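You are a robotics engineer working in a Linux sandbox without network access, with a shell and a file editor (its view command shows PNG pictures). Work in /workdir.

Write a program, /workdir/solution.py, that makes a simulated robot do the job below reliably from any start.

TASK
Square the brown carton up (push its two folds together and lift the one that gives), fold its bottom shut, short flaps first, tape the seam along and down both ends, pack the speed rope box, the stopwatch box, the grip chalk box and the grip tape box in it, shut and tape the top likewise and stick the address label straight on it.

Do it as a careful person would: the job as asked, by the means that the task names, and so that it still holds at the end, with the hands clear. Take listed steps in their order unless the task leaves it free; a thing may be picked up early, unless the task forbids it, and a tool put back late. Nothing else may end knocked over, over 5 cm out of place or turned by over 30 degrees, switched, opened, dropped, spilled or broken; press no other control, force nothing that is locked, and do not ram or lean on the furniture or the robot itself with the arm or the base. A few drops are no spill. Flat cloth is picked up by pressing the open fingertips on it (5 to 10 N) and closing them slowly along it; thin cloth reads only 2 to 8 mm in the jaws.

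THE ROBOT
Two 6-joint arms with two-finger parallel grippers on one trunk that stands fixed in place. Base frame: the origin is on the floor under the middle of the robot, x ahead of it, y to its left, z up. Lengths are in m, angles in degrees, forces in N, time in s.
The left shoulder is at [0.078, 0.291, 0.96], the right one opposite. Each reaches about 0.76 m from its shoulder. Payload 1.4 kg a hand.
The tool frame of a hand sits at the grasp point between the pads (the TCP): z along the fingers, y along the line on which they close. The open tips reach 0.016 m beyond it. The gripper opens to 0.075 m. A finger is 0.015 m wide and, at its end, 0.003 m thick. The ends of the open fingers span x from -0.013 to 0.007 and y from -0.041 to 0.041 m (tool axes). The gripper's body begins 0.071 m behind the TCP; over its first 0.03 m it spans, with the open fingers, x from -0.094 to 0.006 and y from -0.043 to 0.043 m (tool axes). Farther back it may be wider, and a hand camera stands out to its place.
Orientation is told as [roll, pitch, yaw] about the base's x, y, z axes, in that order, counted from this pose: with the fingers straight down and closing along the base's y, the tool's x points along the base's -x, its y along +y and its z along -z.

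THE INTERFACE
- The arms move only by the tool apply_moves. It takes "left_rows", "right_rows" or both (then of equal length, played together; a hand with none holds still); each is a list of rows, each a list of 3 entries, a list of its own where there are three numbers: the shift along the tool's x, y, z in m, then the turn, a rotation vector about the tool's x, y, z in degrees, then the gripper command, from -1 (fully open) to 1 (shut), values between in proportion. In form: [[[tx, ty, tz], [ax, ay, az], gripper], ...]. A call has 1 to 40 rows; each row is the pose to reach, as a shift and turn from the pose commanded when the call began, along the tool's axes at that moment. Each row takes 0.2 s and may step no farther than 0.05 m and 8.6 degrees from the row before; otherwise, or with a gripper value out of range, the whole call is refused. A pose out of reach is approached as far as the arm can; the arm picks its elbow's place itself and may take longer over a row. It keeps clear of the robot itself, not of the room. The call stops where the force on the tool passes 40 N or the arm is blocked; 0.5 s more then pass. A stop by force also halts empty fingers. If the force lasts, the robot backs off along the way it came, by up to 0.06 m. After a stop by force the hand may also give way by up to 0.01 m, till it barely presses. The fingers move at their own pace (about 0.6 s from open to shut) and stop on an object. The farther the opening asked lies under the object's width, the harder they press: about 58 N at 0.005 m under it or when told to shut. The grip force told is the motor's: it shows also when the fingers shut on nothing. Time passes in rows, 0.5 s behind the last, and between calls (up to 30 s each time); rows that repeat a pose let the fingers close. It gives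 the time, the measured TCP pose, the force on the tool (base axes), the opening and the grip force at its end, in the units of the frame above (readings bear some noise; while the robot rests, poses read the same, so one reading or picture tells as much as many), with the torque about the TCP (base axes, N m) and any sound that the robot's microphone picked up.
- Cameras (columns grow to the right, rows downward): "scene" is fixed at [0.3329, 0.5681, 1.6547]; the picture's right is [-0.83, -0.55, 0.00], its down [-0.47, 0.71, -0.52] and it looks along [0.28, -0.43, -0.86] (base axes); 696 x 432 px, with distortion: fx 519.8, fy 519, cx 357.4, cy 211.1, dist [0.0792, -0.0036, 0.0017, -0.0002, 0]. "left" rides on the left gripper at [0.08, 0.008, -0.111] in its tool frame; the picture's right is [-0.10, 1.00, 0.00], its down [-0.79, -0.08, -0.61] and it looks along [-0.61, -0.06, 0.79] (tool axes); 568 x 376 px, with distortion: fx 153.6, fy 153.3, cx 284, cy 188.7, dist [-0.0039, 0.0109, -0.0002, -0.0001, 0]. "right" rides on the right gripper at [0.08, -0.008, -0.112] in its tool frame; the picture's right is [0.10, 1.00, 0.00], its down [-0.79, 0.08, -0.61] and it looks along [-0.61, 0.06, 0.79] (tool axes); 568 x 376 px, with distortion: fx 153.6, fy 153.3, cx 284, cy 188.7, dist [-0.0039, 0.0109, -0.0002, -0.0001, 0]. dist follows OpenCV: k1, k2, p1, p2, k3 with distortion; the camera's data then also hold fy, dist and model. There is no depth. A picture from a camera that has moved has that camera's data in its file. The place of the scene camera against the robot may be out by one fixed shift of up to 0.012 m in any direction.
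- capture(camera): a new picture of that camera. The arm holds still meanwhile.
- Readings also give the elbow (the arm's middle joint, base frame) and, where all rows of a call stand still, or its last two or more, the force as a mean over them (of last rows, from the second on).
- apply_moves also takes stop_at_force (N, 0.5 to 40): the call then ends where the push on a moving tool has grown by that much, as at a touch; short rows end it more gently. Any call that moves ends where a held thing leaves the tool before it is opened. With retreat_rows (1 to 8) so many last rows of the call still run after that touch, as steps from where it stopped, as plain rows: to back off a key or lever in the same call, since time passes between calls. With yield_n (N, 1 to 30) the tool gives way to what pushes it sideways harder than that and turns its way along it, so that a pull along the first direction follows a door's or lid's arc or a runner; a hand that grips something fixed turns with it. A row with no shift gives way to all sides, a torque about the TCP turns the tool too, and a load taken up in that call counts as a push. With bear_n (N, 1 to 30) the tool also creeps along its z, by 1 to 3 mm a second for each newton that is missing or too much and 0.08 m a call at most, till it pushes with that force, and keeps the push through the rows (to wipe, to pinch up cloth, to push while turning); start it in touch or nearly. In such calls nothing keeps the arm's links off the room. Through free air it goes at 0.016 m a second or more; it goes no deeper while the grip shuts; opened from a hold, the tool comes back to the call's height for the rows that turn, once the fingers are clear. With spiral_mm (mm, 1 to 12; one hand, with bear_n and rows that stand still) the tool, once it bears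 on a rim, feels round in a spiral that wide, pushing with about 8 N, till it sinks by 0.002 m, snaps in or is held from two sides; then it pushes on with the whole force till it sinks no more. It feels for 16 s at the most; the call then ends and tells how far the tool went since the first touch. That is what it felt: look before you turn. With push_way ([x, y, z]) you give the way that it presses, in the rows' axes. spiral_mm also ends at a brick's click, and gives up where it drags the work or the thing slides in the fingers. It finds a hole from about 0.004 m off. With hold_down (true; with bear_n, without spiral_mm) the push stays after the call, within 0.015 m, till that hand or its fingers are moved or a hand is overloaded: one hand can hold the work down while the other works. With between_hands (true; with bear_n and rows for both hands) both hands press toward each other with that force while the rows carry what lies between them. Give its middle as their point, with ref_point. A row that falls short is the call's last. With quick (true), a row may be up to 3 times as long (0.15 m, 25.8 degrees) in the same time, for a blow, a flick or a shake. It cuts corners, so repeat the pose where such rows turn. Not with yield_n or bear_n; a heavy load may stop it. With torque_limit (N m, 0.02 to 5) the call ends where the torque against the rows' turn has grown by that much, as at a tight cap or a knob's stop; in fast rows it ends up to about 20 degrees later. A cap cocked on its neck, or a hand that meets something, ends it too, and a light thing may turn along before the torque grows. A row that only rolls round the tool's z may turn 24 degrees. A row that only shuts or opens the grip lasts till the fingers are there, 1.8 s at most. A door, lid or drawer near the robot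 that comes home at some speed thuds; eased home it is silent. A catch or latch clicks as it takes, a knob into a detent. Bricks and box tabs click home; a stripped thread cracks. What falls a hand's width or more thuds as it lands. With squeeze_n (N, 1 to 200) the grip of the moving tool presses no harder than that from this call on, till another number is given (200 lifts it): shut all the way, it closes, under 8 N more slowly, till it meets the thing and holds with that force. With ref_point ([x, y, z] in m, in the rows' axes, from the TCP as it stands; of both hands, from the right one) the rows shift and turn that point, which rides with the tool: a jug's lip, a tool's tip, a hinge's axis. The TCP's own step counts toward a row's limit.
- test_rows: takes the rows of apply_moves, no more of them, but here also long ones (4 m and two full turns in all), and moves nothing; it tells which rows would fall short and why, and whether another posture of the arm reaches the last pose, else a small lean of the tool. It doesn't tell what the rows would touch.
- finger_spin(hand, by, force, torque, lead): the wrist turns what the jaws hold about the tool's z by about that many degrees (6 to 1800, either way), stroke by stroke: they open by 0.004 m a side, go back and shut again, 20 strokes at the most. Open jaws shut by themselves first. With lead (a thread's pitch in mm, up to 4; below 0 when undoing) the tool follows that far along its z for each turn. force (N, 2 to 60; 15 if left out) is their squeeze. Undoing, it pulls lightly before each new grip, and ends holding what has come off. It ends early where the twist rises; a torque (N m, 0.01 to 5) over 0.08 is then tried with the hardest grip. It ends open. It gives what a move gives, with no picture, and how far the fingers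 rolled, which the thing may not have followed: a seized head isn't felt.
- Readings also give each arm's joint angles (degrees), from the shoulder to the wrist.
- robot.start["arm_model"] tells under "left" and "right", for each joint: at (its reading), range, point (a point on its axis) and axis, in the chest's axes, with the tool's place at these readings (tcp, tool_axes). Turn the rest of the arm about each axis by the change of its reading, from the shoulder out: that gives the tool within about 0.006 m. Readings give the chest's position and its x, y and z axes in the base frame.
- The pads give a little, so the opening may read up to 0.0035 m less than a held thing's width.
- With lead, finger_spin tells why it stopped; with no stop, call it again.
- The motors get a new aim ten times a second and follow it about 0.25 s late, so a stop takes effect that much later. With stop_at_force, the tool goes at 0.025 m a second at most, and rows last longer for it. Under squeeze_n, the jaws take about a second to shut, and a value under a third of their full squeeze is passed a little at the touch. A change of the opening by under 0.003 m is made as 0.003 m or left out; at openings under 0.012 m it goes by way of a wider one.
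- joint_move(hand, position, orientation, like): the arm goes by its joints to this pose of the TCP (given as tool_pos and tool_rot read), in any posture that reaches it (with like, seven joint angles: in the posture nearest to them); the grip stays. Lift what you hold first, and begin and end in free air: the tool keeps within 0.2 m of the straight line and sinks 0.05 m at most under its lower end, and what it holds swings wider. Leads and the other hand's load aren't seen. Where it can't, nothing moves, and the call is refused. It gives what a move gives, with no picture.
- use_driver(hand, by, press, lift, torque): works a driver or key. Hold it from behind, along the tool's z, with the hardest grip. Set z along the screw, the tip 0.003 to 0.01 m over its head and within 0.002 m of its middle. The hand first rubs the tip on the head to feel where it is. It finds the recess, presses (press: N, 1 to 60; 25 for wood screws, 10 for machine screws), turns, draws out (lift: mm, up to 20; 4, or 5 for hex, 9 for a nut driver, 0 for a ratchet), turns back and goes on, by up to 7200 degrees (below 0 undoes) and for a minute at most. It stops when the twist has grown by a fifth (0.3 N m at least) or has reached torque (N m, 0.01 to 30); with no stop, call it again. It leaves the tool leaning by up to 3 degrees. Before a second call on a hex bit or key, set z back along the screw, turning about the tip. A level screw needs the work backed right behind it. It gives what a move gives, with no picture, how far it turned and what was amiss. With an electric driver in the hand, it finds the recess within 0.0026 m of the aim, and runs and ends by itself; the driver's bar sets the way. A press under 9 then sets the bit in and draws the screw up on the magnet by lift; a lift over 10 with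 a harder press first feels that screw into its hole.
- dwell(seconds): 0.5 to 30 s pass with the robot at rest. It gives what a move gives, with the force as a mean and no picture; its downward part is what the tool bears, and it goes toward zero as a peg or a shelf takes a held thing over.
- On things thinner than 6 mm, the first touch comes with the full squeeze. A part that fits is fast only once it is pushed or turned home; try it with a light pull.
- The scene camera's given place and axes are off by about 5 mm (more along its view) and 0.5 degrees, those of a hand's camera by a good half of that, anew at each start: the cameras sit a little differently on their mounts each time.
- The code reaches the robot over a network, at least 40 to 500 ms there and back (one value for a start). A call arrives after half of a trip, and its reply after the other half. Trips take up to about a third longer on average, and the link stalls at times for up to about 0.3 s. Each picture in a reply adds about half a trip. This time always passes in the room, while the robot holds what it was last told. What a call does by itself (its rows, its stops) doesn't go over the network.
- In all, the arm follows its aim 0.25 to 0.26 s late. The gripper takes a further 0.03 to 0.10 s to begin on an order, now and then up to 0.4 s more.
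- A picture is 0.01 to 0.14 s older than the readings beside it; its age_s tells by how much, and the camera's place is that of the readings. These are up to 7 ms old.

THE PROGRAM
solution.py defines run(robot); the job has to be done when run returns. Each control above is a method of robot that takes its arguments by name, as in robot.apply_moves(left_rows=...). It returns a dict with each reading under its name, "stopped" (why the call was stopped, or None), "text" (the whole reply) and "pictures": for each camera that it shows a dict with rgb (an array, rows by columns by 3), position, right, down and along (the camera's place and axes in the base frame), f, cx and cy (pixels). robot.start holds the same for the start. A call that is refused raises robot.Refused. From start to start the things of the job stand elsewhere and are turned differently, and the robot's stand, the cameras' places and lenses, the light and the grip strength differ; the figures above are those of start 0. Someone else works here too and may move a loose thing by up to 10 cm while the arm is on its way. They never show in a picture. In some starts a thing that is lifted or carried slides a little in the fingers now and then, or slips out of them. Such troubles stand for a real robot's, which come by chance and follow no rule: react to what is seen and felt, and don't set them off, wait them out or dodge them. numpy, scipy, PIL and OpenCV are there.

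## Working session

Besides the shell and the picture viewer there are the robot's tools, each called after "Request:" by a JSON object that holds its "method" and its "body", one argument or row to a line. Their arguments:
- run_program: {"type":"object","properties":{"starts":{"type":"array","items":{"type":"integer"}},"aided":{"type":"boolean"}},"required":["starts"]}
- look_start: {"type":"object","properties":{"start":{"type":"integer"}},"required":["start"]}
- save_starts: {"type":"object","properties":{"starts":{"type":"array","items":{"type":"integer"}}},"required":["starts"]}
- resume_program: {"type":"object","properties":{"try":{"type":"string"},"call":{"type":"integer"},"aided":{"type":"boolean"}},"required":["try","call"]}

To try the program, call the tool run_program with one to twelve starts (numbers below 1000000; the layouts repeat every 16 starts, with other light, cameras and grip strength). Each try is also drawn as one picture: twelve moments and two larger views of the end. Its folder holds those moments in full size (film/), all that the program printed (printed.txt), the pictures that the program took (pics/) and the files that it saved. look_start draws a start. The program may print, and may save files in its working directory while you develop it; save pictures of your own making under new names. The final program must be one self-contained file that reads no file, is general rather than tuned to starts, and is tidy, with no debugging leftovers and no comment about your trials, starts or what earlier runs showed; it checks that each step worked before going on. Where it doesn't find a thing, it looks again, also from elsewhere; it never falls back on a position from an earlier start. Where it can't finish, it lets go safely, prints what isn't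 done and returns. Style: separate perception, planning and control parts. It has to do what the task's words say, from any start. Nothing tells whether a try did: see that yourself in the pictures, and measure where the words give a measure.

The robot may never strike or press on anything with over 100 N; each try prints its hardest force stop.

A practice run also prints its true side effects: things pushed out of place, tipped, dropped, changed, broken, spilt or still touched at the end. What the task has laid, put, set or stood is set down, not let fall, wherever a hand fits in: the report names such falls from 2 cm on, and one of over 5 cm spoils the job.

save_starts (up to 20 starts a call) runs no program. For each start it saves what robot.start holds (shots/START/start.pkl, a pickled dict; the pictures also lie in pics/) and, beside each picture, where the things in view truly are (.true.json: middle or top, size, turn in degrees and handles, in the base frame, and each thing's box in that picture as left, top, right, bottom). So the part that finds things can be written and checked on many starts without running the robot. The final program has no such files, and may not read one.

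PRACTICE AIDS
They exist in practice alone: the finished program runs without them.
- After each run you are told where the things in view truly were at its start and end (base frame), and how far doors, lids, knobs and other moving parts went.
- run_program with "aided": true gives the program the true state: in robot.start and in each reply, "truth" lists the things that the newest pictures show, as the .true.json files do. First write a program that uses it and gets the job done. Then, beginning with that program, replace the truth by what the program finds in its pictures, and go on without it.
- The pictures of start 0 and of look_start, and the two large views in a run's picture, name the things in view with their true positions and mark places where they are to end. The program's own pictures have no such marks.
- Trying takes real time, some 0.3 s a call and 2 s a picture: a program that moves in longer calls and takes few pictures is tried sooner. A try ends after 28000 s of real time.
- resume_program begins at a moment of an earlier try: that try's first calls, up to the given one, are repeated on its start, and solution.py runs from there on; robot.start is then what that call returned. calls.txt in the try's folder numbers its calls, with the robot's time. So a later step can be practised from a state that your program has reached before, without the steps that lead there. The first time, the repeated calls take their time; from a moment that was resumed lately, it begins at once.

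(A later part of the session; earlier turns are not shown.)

```bash
cd /workdir/dev; wc -l src/*.py
```

```text
   254 src/00_geometry.py
   301 src/05_models.py
   276 src/08_seeing.py
   170 src/10_calibration.py
    64 src/12_tracking.py
   381 src/20_gestures.py
   231 src/25_planning.py
   236 src/30_control.py
   292 src/35_worker.py
   816 src/40_skills.py
    21 src/60_job.py
  3042 total
```

```bash
cd /workdir/dev; cat src/40_skills.py
```

```text
# =====================================================================================
# The job: moving the carton about
# =====================================================================================

UPSIDE_DOWN, UPRIGHT = MAT + 0.124, MAT + 0.05
SHUT_FLAPS = dict.fromkeys(range(4), 90)
ASIDE = 0.054


def mat_front(worker):
    return worker.things["mat"].pose.p[0] - MAT_SIZE[0] / 2


def mat_right(worker):
    return worker.things["mat"].pose.p[1] - MAT_SIZE[1] / 2


def bring(worker, wish, needs, move, turns=(0,), content=0.8):
    """Moves the carton, by move(worker, goal), until it stands about as well for needs(carton) as it can."""
    planner = worker.planner
    if planner.merit("carton", worker.carton, needs) > content:
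        return
    goal = planner.station("carton", wish, needs, turns)
    best = planner.merit("carton", goal, needs)

    def there():
        distance, angle = worker.carton.pose.gap(goal.pose)
        return distance < 0.008 and angle < 3 or distance < 0.03 and angle < 7 and planner.merit("carton", worker.carton, needs) > best - 0.25

    try:
        worker.until(there, lambda: move(worker, goal), "move the carton", 5)
    except Failed:
        if planner.merit("carton", worker.carton, needs) < min(0, best - 0.5):
            raise


def glide_poses(worker, goal):
    """The carton's poses, closely spaced, on a free way to its goal."""
    path = [worker.carton.pose] + worker.planner.glide("carton", worker.carton, goal)
    return [a.blend(b, t) for a, b in zip(path, path[1:]) for t in np.linspace(0, 1, 2 + int(a.gap(b)[1] / 6))[1:]]


def drag_flat(worker, goal):
    """Slides the flat carton under two fingertips, through 30 degrees at the most."""
    hands, start = worker.hands, worker.carton.pose
    poses = [pose for pose in glide_poses(worker, goal) if start.gap(pose)[1] < 31]
    across = rz(wrap(start.yaw - poses[-1].yaw) / 2) @ Y
    spots = {hand: start.local(start.p + 0.003 * Z - 0.085 * side * across) for hand, side in SIDE.items()}

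    def pressing(pose, before=None):
        pulls = {hand: pose.at(spot) - (before or pose).at(spot) for hand, spot in spots.items()}
        return {hand: fingertip_on(hand, pose.at(spots[hand]), 2.2 * pull / (np.linalg.norm(pull) + 0.001) - 4 * Z)
                for hand, pull in pulls.items()}

    worker.go(**shifted(pressing(start), 0.09 * Z))
    worker.confirm("carton", *HANDS)
    hands.together(shifted(pressing(start), 0.01 * Z), pressing(start), speed=0.06, rest=2)
    for before, pose in zip([start] + poses, poses):
        hands.together(pressing(before.blend(pose, 0.1), before), pressing(pose, before), speed=0.05, rest=0)
    hands.together(pressing(poses[-1]), shifted(pressing(poses[-1]), FREE), shifted(pressing(poses[-1]), 0.09 * Z), speed=0.08)
    worker.look("carton", worker.carton.but(pose=poses[-1]), worker.carton)


def tow(worker, goal, hand, pose_on, weight):
    """Draws the open carton by a flap, and takes some of its weight off the mat."""
    hands, carton = worker.hands, worker.carton
    if hand not in worker.pinching:
        worker.pinch(hand, pose_on, 0.06 * Z, squeeze=50 if weight > Carton.WEIGHT else 30)
    worker.park(OTHER[hand])
    grasp, poses = carton.pose.inverse() @ hands.target(hand), glide_poses(worker, goal)
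    lift = 0.004 * Z * (weight > 0)
    hands.load[hand] = weight, grasp.local(FREE) * (weight <= Carton.WEIGHT)
    hands.move(hand, *[Way(pose @ grasp + lift, push=FREE) for pose in [carton.pose] + poses], speed=0.05, spin=20)
    hands.load[hand] = None
    hands.move(hand, poses[-1] @ grasp, rest=2)
    worker.things["carton"] = goal
    worker.unpinch(hand, 0.06 * Z)
    worker.look("carton", goal, carton)


def take_by_the_sides(worker, hold):
    """Brings both fingertips to the long walls; hold(force, gap) gives their waypoints."""
    hands = worker.hands
    worker.go(**shifted(hold(0, 0.04), 0.05 * Z))
    hands.together(hold(0, 0.015), speed=0.08)
    hands.together(hold(0, 0), hold(9, 0), speed=0.04, rest=2)


def leave_the_sides(worker, hold):
    worker.hands.load.update(left=None, right=None)
    worker.hands.together(hold(9, 0), hold(5, 0), hold(0, 0), hold(0, 0.03), speed=0.035)
    worker.hands.together(shifted(hold(0, 0.05), 0.06 * Z))


def side_hold(carton, force=0.0, gap=0.0):
    return by_the_sides(carton, carton.pose.p, -45, force, gap, 34)


def slide_by_the_sides(worker, goal):
    """Shifts the shut carton between two fingertips."""
    carton, poses = worker.carton, glide_poses(worker, goal)
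    weight = carton.WEIGHT + sum(box.WEIGHT for box in worker.packed.values())
    take_by_the_sides(worker, functools.partial(side_hold, carton))
    worker.hands.load.update(left=(weight / 2, TIP), right=(weight / 2, TIP))
    worker.hands.together(*[side_hold(carton.but(pose=pose + 0.005 * Z), 9) for pose in [carton.pose] + poses], speed=0.05, spin=20)
    worker.things["carton"] = goal
    leave_the_sides(worker, functools.partial(side_hold, goal))
    worker.look("carton", goal, carton)


# =====================================================================================
# The job: squaring the carton up and standing it on its head
# =====================================================================================

def squaring_needs(carton):
    tube = carton.sheared(80, 3)
    first, second = Squaring(carton), Squaring(tube)
    return [carton, carton.sheared(130, 3)], [first.around(), first.raising(75), second.raising(95), {"right": second.overbending(135)},
                                              {"right": Erecting(tube, tube).approach()[0]}]


def take_by_the_folds(worker):
    hands = worker.hands
    worker.go(**shifted(Squaring(worker.carton).around(), 0.12 * Z))
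    carton = worker.confirm("carton", *HANDS)
    squaring = Squaring(carton)
    hands.together(shifted(squaring.around(), 0.015 * Z))
    hands.settle(*HANDS)
    hands.together(shifted(squaring.around(), -0.002 * Z), squaring.around(pressed=True), speed=0.03, rest=2)
    squaring = Squaring(carton.but(pose=carton.pose - (0.007 + hands.lag("left") @ squaring.along) * squaring.along))
    hands.move("right", Way(push=-Z), squaring.fold(squaring.start, -Z), speed=0.03, rest=2)
    return squaring


def lead_fold(hands, squaring, start, goal, force=4.0, rest=1):
    shears = np.linspace(start, goal, 2 + int(abs(goal - start) / 4))[1:]
    hands.together(*[squaring.raising(shear, force) for shear in shears], speed=0.04, rest=rest)
    if np.linalg.norm(hands.lag("right")) > 0.028:
        raise Failed("the fingers slipped off the folds")


def leave_the_fold(hands, squaring, start, goal):
    hands.move("right", *[squaring.fold(shear, gap=0.003) for shear in np.linspace(start, goal, 10)[1:]], speed=0.04)
    hands.move("right", Way(hands.target("right"), 0.045) + (0.02 * squaring.along + 0.03 * Z))


def break_open(worker):
    """While the carton only tilts and does not open, the fingertips stay as far apart as they were."""
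    hands, squaring = worker.hands, take_by_the_folds(worker)
    lead, flat = functools.partial(lead_fold, hands, squaring), squaring.FLAT

    def span():
        return np.linalg.norm(hands.pose("left").at(TIP) - hands.pose("right").at(TIP))

    lead(flat, flat, 2)
    for force in (15, 21, 27):
        lead(flat, flat, 9)
        squaring.floor -= (hands.lag("left") + hands.lag("right")) @ squaring.along / 2 * squaring.along
        lead(flat, flat, 9)
        wide = span()
        lead(flat, 10, 9)
        lead(10, 10, force, rest=3)
        lead(10, 38, force)
        if span() < wide - 0.01:
            lead(38, 78)
            leave_the_fold(hands, squaring, 78, 35)
            break
        lead(38, flat, 8)
    else:
        lead(flat, flat, 0)
    hands.move("left", Way(push=FREE), squaring.stop(0.03) + 0.05 * Z)
    worker.look("carton", *worker.carton.sheared(30, 3).likely_upsets())


def overbend_folds(worker):
    """The creases keep more than half of their greatest bend."""
    hands, squaring = worker.hands, take_by_the_folds(worker)
    for start, goal in itertools.pairwise(np.linspace(squaring.start, 95, 3)):
        lead_fold(hands, squaring, start, goal)
    hands.move("right", squaring.overbending(100), speed=0.04, rest=3)
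    hands.move("left", Way(push=FREE), squaring.stop(0.06) + 0.07 * Z, squaring.stop(0.16) + 0.18 * Z)
    hands.move("right", *[squaring.overbending(shear) for shear in np.linspace(100, 136, 8)[1:]], speed=0.04, rest=6)
    leave_the_fold(hands, squaring, 136, 88)
    worker.look("carton", *worker.carton.sheared(80, 3).likely_upsets())


def creasing_needs(lying, standing):
    erecting = Erecting(lying, standing)
    moments = [{"right": way} for way in erecting.ways()[2::2]]
    for hand, side in SIDE.items():
        holder = Way(side_pinch(standing, OTHER[hand], 2 + side), SHUT)
        moments += [{hand: short_flap_push(standing, hand, aside).way(angle), OTHER[hand]: holder}
                    for angle, aside in ((5, ASIDE), (45, ASIDE), (60, 0), (140, 0))]
    return [standing, erecting.tilted(33, 1, 0)], moments


def stand_on_its_head(worker):
    hands, lying = worker.hands, worker.carton
    wish = Carton(Pose((max(0.455, mat_front(worker) + 0.075), -0.06, UPSIDE_DOWN), rz(-90)), lying.shear)
    standing = worker.planner.station("carton", wish, functools.partial(creasing_needs, lying), (0, -8, 8, 16))
    erecting = Erecting(lying, standing)
    worker.park("left")
    worker.go(right=erecting.approach()[0])
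    hands.move("right", *erecting.approach()[1:], speed=0.05, rest=2)
    worker.close_on_flap("right", 8, 0.045)
    hands.load["right"] = 0.7, FREE
    hands.move("right", *erecting.ways()[:2], speed=0.06)
    worker.close_on_flap("right", 20, 0.03)
    hands.move("right", *erecting.ways()[2:], speed=0.08, rest=2)
    hands.load["right"] = None
    hands.move("right", Way(), rest=2)
    worker.look("carton", standing, lying)


def square_up(worker):
    flat = worker.carton
    bring(worker, flat.varied(0, 0, wrap(-90 - flat.pose.yaw) * 0.7), squaring_needs, drag_flat, (0, -10, 10, -20, 20), 0.5)

    def act():
        shear = worker.carton.shear
        (break_open if shear < 15 else overbend_folds if shear < 66 else stand_on_its_head)(worker)

    worker.until(lambda: worker.carton.stands(), act, "square the carton up", 14)


# =====================================================================================
# The job: folding the flaps
# =====================================================================================

def look_at_flaps(worker, expected):
    """Looks at the carton, whose flaps should now stand at these angles, or else about where they were."""
    carton = worker.carton
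    ranges = {wall: (min(angle, carton.upper[wall]) - 10, min(90, max(angle, carton.upper[wall]) + 20)) for wall, angle in expected.items()}
    return worker.look("carton", carton.folded(expected), carton, flaps=ranges)


def swing(hands, pushes, start, goal, holder=None):
    """Turns flaps step by step, and pushes the harder the more they lag. A hand that holds the carton pushes back."""
    sign, angles, moments = np.sign(goal - start), dict.fromkeys(pushes, start), dict.fromkeys(pushes, 0.15)
    for _ in range(int(abs(goal - start) / 10) + 8):
        pace = min(sign * goal, sign * np.mean(list(angles.values())) + 14)
        ahead = {hand: sign * min(pace, sign * angle + 14) for hand, angle in angles.items()}
        ways = {hand: push.way(ahead[hand], moments[hand]) for hand, push in pushes.items()}
        if holder:
            ways[holder] = Way(push=ways[OTHER[holder]].push * (-1, -1, 0) - 2 * Z)
        hands.together(ways, speed=0.04)
        for hand, push in pushes.items():
            angles[hand] = push.angle(hands.pose(hand), ahead[hand])
            moments[hand] = np.clip(moments[hand] + 0.008 * sign * (ahead[hand] - angles[hand]), 0.1, 0.5)
        if all(sign * (goal - angle) < 5 for angle in angles.values()) or max(np.linalg.norm(hands.lag(hand)) for hand in pushes) > 0.03:
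            return


def crease_short_flap(worker, hand):
    """One hand holds the open tube by a long flap; the other overbends a short flap, so that it stays about shut.

    Until a short flap stands between the long ones, a push at its middle would shear the tube: it begins next to the held wall."""
    hands, holder, wall = worker.hands, OTHER[hand], 1 - SIDE[hand]
    if holder not in worker.pinching:
        worker.pinch(holder, lambda carton: side_pinch(carton, holder, 2 + SIDE[hand]), 0.06 * Z, WIDE, 20)
        hands.move(holder, Way(push=-2 * Z))
    if hand in worker.pinching:
        worker.unpinch(hand, 0.06 * Z - 0.02 * SIDE[hand] * Y, (0.015, 0.03, 0.045, 0.06))
        worker.look("carton")
    square, start, aside = worker.carton.sheared(90, 2 + SIDE[hand]), worker.carton.upper[wall], max(worker.carton.upper[::2]) < 25
    first, push = short_flap_push(square, hand, ASIDE * aside), short_flap_push(square, hand)

    def ease_off(path, *angles):
        hands.together(*[{hand: path.way(angle), holder: Way(push=-2 * Z)} for angle in angles], speed=0.05)

    worker.go(**{hand: first.way(start, gap=0.06, beyond=0.04 * (start < 30))})
    hands.move(hand, first.way(start, gap=0.018), speed=0.06)
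    hands.settle(hand)
    if aside:
        swing(hands, {hand: first}, start, 50, holder)
        start = 26
        ease_off(first, 35, start)
        hands.move(hand, first.way(start, gap=0.012), push.way(start, gap=0.012), speed=0.06, rest=2)
    swing(hands, {hand: push}, start, 140, holder)
    ease_off(push, 110, 90, 75)
    hands.move(hand, push.way(70, gap=0.06))
    worker.things["carton"] = square
    look_at_flaps(worker, {wall: 80})


def press_top_short_flaps(worker):
    hands, pushes = worker.hands, top_short_flap_pushes(worker.carton)
    start = min(worker.carton.upper[::2])
    worker.go(**shifted(flaps_pushed(pushes, start, gap=0.025), 0.06 * Z))
    hands.together(flaps_pushed(pushes, start, gap=0.012), speed=0.06, rest=2)
    swing(hands, pushes, start, 128)
    hands.together(*[flaps_pushed(pushes, angle) for angle in (105, 85, 70)], speed=0.05)
    hands.together(flaps_pushed(pushes, 65, gap=0.05))
    look_at_flaps(worker, {0: 74, 2: 74})


def turned_flap(carton, wall, angle):
    pose = end_pinch(carton, wall, angle)
    return Way(pose, push=-4 * Z * (angle > 0), at=pose.local(carton.pose.at(-0.075, 0, 0.05)))


def turn_long_flap(worker, wall, bend=60):
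    """The left hand turns a long flap over the short ones and keeps hold of it; for the first, the right hand holds these down."""
    hands, carton, start = worker.hands, worker.carton, worker.carton.upper[wall]
    outward = carton.hinge(wall).R @ rx(-start) @ Z
    worker.pinch("left", lambda _: end_pinch(carton, wall, start), 0.045 * outward - 0.03 * carton.pose.R[:, 0] * (start > -30))
    if start < -10:
        hands.move("left", *[turned_flap(carton, wall, angle) for angle in np.linspace(start, 0, 6)[1:]], spin=20, rest=2)
< truncated lines 311-499 >
...DS]))
    if play(holding_down(carton), Taping.APPROACH, *[[row] for row in Taping.FIRST_WALL[:-3]], Taping.FIRST_WALL[-3:])[-1:] != ["rip"]:
        raise Failed("the tape did not stick")
    sounds = play(holding_down(carton), Taping.FIRST_HALF)
    over, beside = hands.target("left"), steadying(carton)
    hands.move("left", Way(push=FREE), over + carton.pose.R @ (-0.015, 0, 0.02), Way(over + carton.pose.R @ (-0.028, 0.05, 0.025), SHUT),
               beside + 0.025 * Z, speed=0.08)
    hands.move("left", beside.pushing(FREE), beside, speed=0.05, rest=2)
    sounds += play(beside.push, Taping.SECOND_HALF, Taping.LAST_WALL[:3], Taping.LAST_WALL[3:])
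    for row in Taping.CUT:
        if "snap" in play(beside.push, [row]):
            break
    play(beside.push, Taping.leaving(row[2]))
    hands.move("left", Way(push=FREE), beside + 0.06 * Z)
    return sounds[:8] == ["rip"] * 8


def tape_seam(worker):
    taped = []

    def act():
        if "right" in worker.cargo:
            put_gun(worker, worker.cargo["right"].origin)
        bring(worker, sealing_place(worker), taping_needs, slide_by_the_sides, (0, -5, 5, -10, 10), -0.4)
        lay_gun_ready(worker)
        worker.park("right")
        hold_flaps_shut(worker)
        take_gun(worker, GUN_TAPING_GRASP)
        worker.hands.shift("right", 0.06 * Z, rest=2)
        in_one_piece = run_gun_along(worker)
        worker.park("left")
        put_gun(worker, worker.cargo["right"].origin)
        taped.append(worker.sees_tape() and in_one_piece)

    worker.until(lambda: any(taped), act, "tape the seam")


def return_gun(worker):
    shift_gun(worker, worker.first_seen["tape gun"], "put the tape gun back")


# =====================================================================================
# The job: turning the carton over and packing it
# =====================================================================================

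def turned_over(carton):
    """The carton that rests on its shut end, seen from its other end."""
    return Carton(carton.pose @ Pose(FREE, ry(180)), 180 - carton.shear, lower=(90,) * 4)


def tumbling_needs(carton):
    shapes, moments = [], []
    while carton.pose.R[2, 2] > -0.7:
        tumble = Tumble(carton, carton)
        shapes += [tumble.turned(0), tumble.turned(45)]
        moments += [tumble.hold(angle) for angle in (0, 90)]
        carton = tumble.turned(90)
    upright = turned_over(carton)
    return shapes + [upright.folded({1: -110, 3: -110})], moments + [flaps_pushed(spreading_pushes(upright), angle) for angle in (0, -124)]


def tumbling_place(worker):
    carton = worker.carton
    x, y, _ = vec(max(0.45, mat_front(worker) + 0.075), -0.07, 0) - carton.pose.at(Tumble.CENTRE)
    return carton.varied(x, y, -carton.heading)


def tumble_once(worker):
    hands, carton = worker.hands, worker.carton
    tumble = Tumble(carton, worker.planner.station("carton", tumbling_place(worker), tumbling_needs))
    take_by_the_sides(worker, functools.partial(tumble.hold, 0, 0))
    hands.load.update(left=(0.45, TIP), right=(0.45, TIP))
    hands.together(*[tumble.hold(angle, 0.012) for angle in (0, 10, 20, 30, 40, 50, 60, 70, 80, 85)], speed=0.06, rest=2)
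    worker.things["carton"] = tumble.turned(90)
    leave_the_sides(worker, functools.partial(tumble.hold, 90, 0))
    worker.look("carton", tumble.turned(90), tumble.turned(0), carton)


def spread_long_flaps(worker):
    hands, pushes = worker.hands, spreading_pushes(worker.carton)
    start = max(worker.carton.upper[1::2])
    worker.go(**flaps_pushed(pushes, start, gap=0.002, beyond=0.067))
    hands.together(flaps_pushed(pushes, start, gap=0.009, beyond=0.027), flaps_pushed(pushes, start, gap=0.009), speed=0.05)
    swing(hands, pushes, start, -124)
    hands.together(flaps_pushed(pushes, -100, 0.1), flaps_pushed(pushes, -75), flaps_pushed(pushes, -60),
                   flaps_pushed(pushes, -60, gap=0.03, beyond=0.017), speed=0.05)
    look_at_flaps(worker, {1: -62, 3: -62})


def turn_over(worker):
    bring(worker, tumbling_place(worker), tumbling_needs, slide_by_the_sides, content=1)
    worker.until(lambda: worker.carton.pose.R[2, 2] < -0.9, lambda: tumble_once(worker), "turn the carton over", 5)
    worker.things["carton"] = turned_over(worker.carton)
    worker.until(lambda: max(worker.carton.upper[1::2]) < -45, lambda: spread_long_flaps(worker), "spread the long flaps")


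def box_at(worker, name, x, y, yaw):
    box = worker.things[name]
    return box.but(pose=Pose((x, y, MAT + box.size[2] / 2), rz(yaw)))


def drag_box(worker, name, spot):
    """Draws a box that cannot be gripped where it lies toward a spot, with a fingertip on its top."""
    hands, box, plan = worker.hands, worker.things[name], worker.planner.drag(name, spot)
    if not plan:
        raise Failed(f"the {name} is out of reach")
    hand, touch, goal = plan
    back, shift = 0.04 * Z - 0.04 * (box.pose @ touch).R[:, 2], goal.pose.p - box.pose.p
    worker.go(**{hand: Way(box.pose @ touch, SHUT) + back})
    touch = Way(worker.confirm(name, hand).pose @ touch, SHUT)
    hands.move(hand, touch + 0.01 * Z, touch.pushing(-4 * Z), speed=0.05, rest=2)
    hands.move(hand, Way(push=2.5 * unit(shift) - 4 * Z), touch.pose + shift, Way(push=FREE), speed=0.03)
    hands.move(hand, touch + (shift + 0.015 * Z), touch + (shift + back))
    worker.look(name, goal, box, hands=[hand])


def ferry(worker, name, spot):
    """Moves a box to this spot if one grasp will do for it, and else nearer."""
    planner, box = worker.planner, worker.things[name]
    holds = planner.box_holds(name)
    if not holds:
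        return drag_box(worker, name, spot)

    def needs(there):
        return [there], [{hand: Way(there.pose @ grasp.pose, grasp.jaws)}]

    for _, hand, grasp in holds:
        goal = max((spot, spot.varied(0, 0, 180)), key=lambda there: planner.merit(name, there, needs))
        if abs(grasp.pose.R[1, 1]) > 0.999 and planner.merit(name, goal, needs) > 0.4:
            break
    else:
        _, hand, grasp = holds[0]
        base = worker.hands.arms[hand].base.p
        x, y, _ = base + unit((box.pose.p - base) * (1, 1, 0)) * 0.47
        goal = planner.station(name, box_at(worker, name, x, y, box.pose.yaw), needs, (0, -20, 20), 0.18)
    worker.pick(hand, name, grasp, box.size[1], 25)
    worker.carry(hand, goal, grasp.jaws)
    worker.look(name, hands=[hand], views=[worker.picture(hand)])


def taking_needs(box):
    way = Way(box.pose @ Packing.grasp(box), WIDE)
    return [box], [{"right": way}]


def handing_needs(box):
    shapes, moments = taking_needs(box)
    return shapes, moments + [{"left": Way(box.pose @ box_grasp(box, 0, 0.02, -15), WIDE)}]


def facing_ahead(box):
    return box.put(*box.pose.p[:2], wrap(box.pose.yaw, 180))


def hand_over(worker, name):
    """Brings a box to where the right hand can take it as it is to be packed."""
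    planner = worker.planner

    def ready():
        box = worker.things[name]
        return name in worker.packed or box and planner.merit(name, facing_ahead(box), taking_needs) > 0.25

    def act():
        if "left" in worker.cargo or "right" in worker.cargo:
            worker.put_back(*worker.cargo)
        wish = box_at(worker, name, max(0.38, mat_front(worker) + 0.05), worker.carton.pose.p[1] + 0.235, 0)
        ferry(worker, name, planner.station(name, wish, handing_needs, (0, 15, 30, -15)))

    worker.until(ready, act, f"bring the {name} within reach", 8)


def take_box(worker, name):
    hand_over(worker, name)
    if name not in worker.packed:
        box = worker.things[name] = facing_ahead(worker.things[name])
        worker.pick("right", name, Way(Packing.grasp(box), WIDE), box.size[1], 25)
        worker.hands.shift("right", 0.03 * Z)


def put_in(worker, name):
    hands, cargo = worker.hands, worker.cargo["right"]
    worker.go(right=Packing(worker.carton, worker.packed).descent(cargo.thing, cargo.grasp)[0])
    views = [worker.picture("right"), worker.view("left", worker.carton.corners(), [])]
    packing = Packing(worker.look("carton", hands=["left"], views=views), worker.packed)
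    *above, floor = packing.descent(cargo.thing, worker.check_cargo("right", views))
    worker.park("left")
    hands.move("right", *above, speed=0.08, rest=2)
    hands.settle("right")
    hands.lower("right", floor)
    worker.release("right", None)
    worker.stow(cargo.thing.but(pose=packing.place(cargo.thing)))
    hands.set_jaws("right", cargo.thing.size[1] + 0.008)
    hands.move("right", Way(hands.target("right")) + 0.025 * Z, *packing.way_out())
    worker.look_inside()


def shove_rope(worker):
    hands, packing = worker.hands, Packing(worker.carton, worker.packed)
    ways = packing.shove()
    worker.go(right=ways[0])
    worker.pinch("left", packing_pinch, 0.05 * Z)
    hands.move("right", *ways[1:3], speed=0.06, rest=2)
    hands.move("right", *ways[3:5], speed=0.03, rest=2)
    hands.move("right", ways[5], *packing.way_out())
    worker.unpinch("left", 0.06 * Z)
    worker.look_inside()


def part_boxes(worker):
    """Opens the jaws between two boxes, to make room for the last."""
    hands, packing = worker.hands, Packing(worker.carton, worker.packed)
    above, between = packing.parting()
    worker.go(right=packing.way_out()[-1])
    worker.park("left")
    hands.move("right", Way(jaws=SHUT), packing.way_out()[0], above, speed=0.08, rest=3)
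    hands.settle("right")
    if packing.gap()[1] > 0.01 and hands.lower("right", between):
        hands.set_jaws("right", *np.arange(0.015, 0.076, 0.006))
        hands.move("right", Way(jaws=0.05))
    hands.move("right", *packing.way_out())
    worker.look_inside()


def packing_needs(carton):
    packing, moments = Packing(carton), [{"right": Way(towing_pinch(carton), SHUT)}]
    for name in Packing.ORDER[:3]:
        box = Box(name, carton.pose)
        moments += [{"right": packing.descent(box, Packing.grasp(box))[k]} for k in (1, -1)]
    return [carton], moments + [{"right": way, "left": Way(packing_pinch(carton), SHUT)} for way in packing.shove()[2:5:2]]


def pack(worker):
    def packing():
        return Packing(worker.carton, worker.packed)

    wish = worker.carton.put(max(0.42, mat_front(worker) + 0.06), max(mat_right(worker) + 0.11, -0.26), 0)
    bring(worker, wish, packing_needs, functools.partial(tow, hand="right", pose_on=towing_pinch, weight=Carton.WEIGHT), (0, 8, -8, 16), 1)
    for name in Packing.ORDER:
        with contextlib.suppress(Failed):  # without room on the floor, a box comes to rest on the others
            if name == Packing.CHALK:
                worker.until(lambda: packing().room_beside_rope() > 0.094, lambda: shove_rope(worker), "shove the rope to the wall")
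            if name == Packing.WATCH:
                worker.until(lambda: packing().gap()[1] > 0.072, lambda: part_boxes(worker), "part the boxes", 2)
        worker.until(lambda: name in worker.packed, lambda: (put_in if worker.cargo else take_box)(worker, name), f"pack the {name}", 8)


# =====================================================================================
# The job: the label
# =====================================================================================

def label_taking(label):
    """The right hand at the label that stands out of the feeder, and on its way back."""
    return [Way(label.pose @ label_grasp(25) + label.pose.R @ (-far, 0, high)) for far, high in ((0, 0), (0.02, 0.003), (0.05, 0.008), (0.09, 0.02))]


def labelling_needs(worker, carton):
    place, arm = label_place(carton), worker.hands.arms["right"]
    postures = [arm.solve(way.pose) for way in label_taking(worker.things["label feeder"].label())]
    room = np.vstack([NOTHING] + [arm_balls(arm, angles, 0.03) for angles in postures if angles is not None])
    return [carton], [{"right": Way(place @ label_grasp(35), SHUT), "left": label_press(place)}, side_hold(carton)], room


def take_label(worker):
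    hands, back = worker.hands, -worker.things["label feeder"].pose.R[:, 0]
    worker.go(right=Way(label_taking(worker.things["label feeder"].label())[0].pose, 0.03) + (0.05 * back + 0.06 * Z))
    label = worker.confirm("label feeder", "right").label()
    at, *away = label_taking(label)
    worker.descend("right", at.pose, 0.04 * back)
    if hands.grip("right", 15) < 0.0001:
        raise Failed("the fingers did not get hold of the address label")
    worker.cargo["right"] = Cargo("address label", label, label_grasp(0), hands.opening("right"))
    hands.move("right", *away, speed=0.03)


def lay_label(worker):
    """The left fingertip tacks the label's free end down before the jaws let go."""
    hands, tilt = worker.hands, label_grasp(35) @ label_grasp(0).inverse()
    held = Label(label_place(worker.carton) @ tilt + 0.05 * Z)
    worker.go(right=Way(held.pose @ worker.cargo["right"].grasp, loose=True))
    views = []
    for _ in range(2):
        views.append(worker.view("left", np.vstack([held.corners()] * 4 + [worker.carton.corners()[:32]]), [], views, held.pose.R[:, 2]))
    place = label_place(worker.look("carton", hands=["left"], views=views))
    pose = place @ tilt @ worker.check_cargo("right", views) + 0.008 * Z
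    worker.go(left=label_press(place) + (0.06 * Z + 0.02 * Y))
    worker.descend("right", pose, 0.035 * Z)
    hands.move("left", label_press(place) + 0.02 * Z, label_press(place), Way(push=-5 * Z), speed=0.05, rest=3)
    worker.release("right", Label(place))
    hands.set_jaws("right", 0.012)
    hands.move("right", pose - 0.03 * place.R[:, 0], speed=0.03)
    hands.shift("right", 0.08 * Z - 0.03 * Y)
    worker.park("right")


def press_label(worker):
    hands, place = worker.hands, worker.things["address label"].pose
    if hands.target("left").gap(label_press(place).pose)[0] > 0.03:
        worker.go(left=label_press(place) + 0.04 * Z)
    for x, y in ((0, 0), (-0.028, 0.015), (-0.028, -0.015), (0.03, -0.015), (0.03, 0.015)):
        hands.move("left", Way(push=FREE), Way(hands.target("left")) + 0.012 * Z, label_press(place, x, y) + 0.012 * Z,
                   label_press(place, x, y), Way(push=-5 * Z), speed=0.05, rest=2)
    hands.move("left", Way(push=FREE), label_press(place) + 0.07 * Z)
    return worker.look("address label")


def stick_label(worker):
    pressed = []

    def laid():
        label = worker.things.get("address label")
        return label is not None and worker.carton.surrounds(label.pose.p) and label.pose.p[2] > worker.carton.pose.p[2] + 0.04

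    wish = worker.carton.put(*worker.carton.pose.p[:2], 0)
    bring(worker, wish, functools.partial(labelling_needs, worker), slide_by_the_sides, (0, -10, 10, -20, 20), 0.8)
    worker.until(laid, lambda: (lay_label if worker.cargo else take_label)(worker), "lay the label on", 6)
    worker.until(lambda: pressed, lambda: pressed.append(press_label(worker)), "press the label down", 2)
    if abs(wrap(pressed[0].pose.yaw - worker.carton.heading, 180)) > 6:
        raise Failed("the label is not straight")
```

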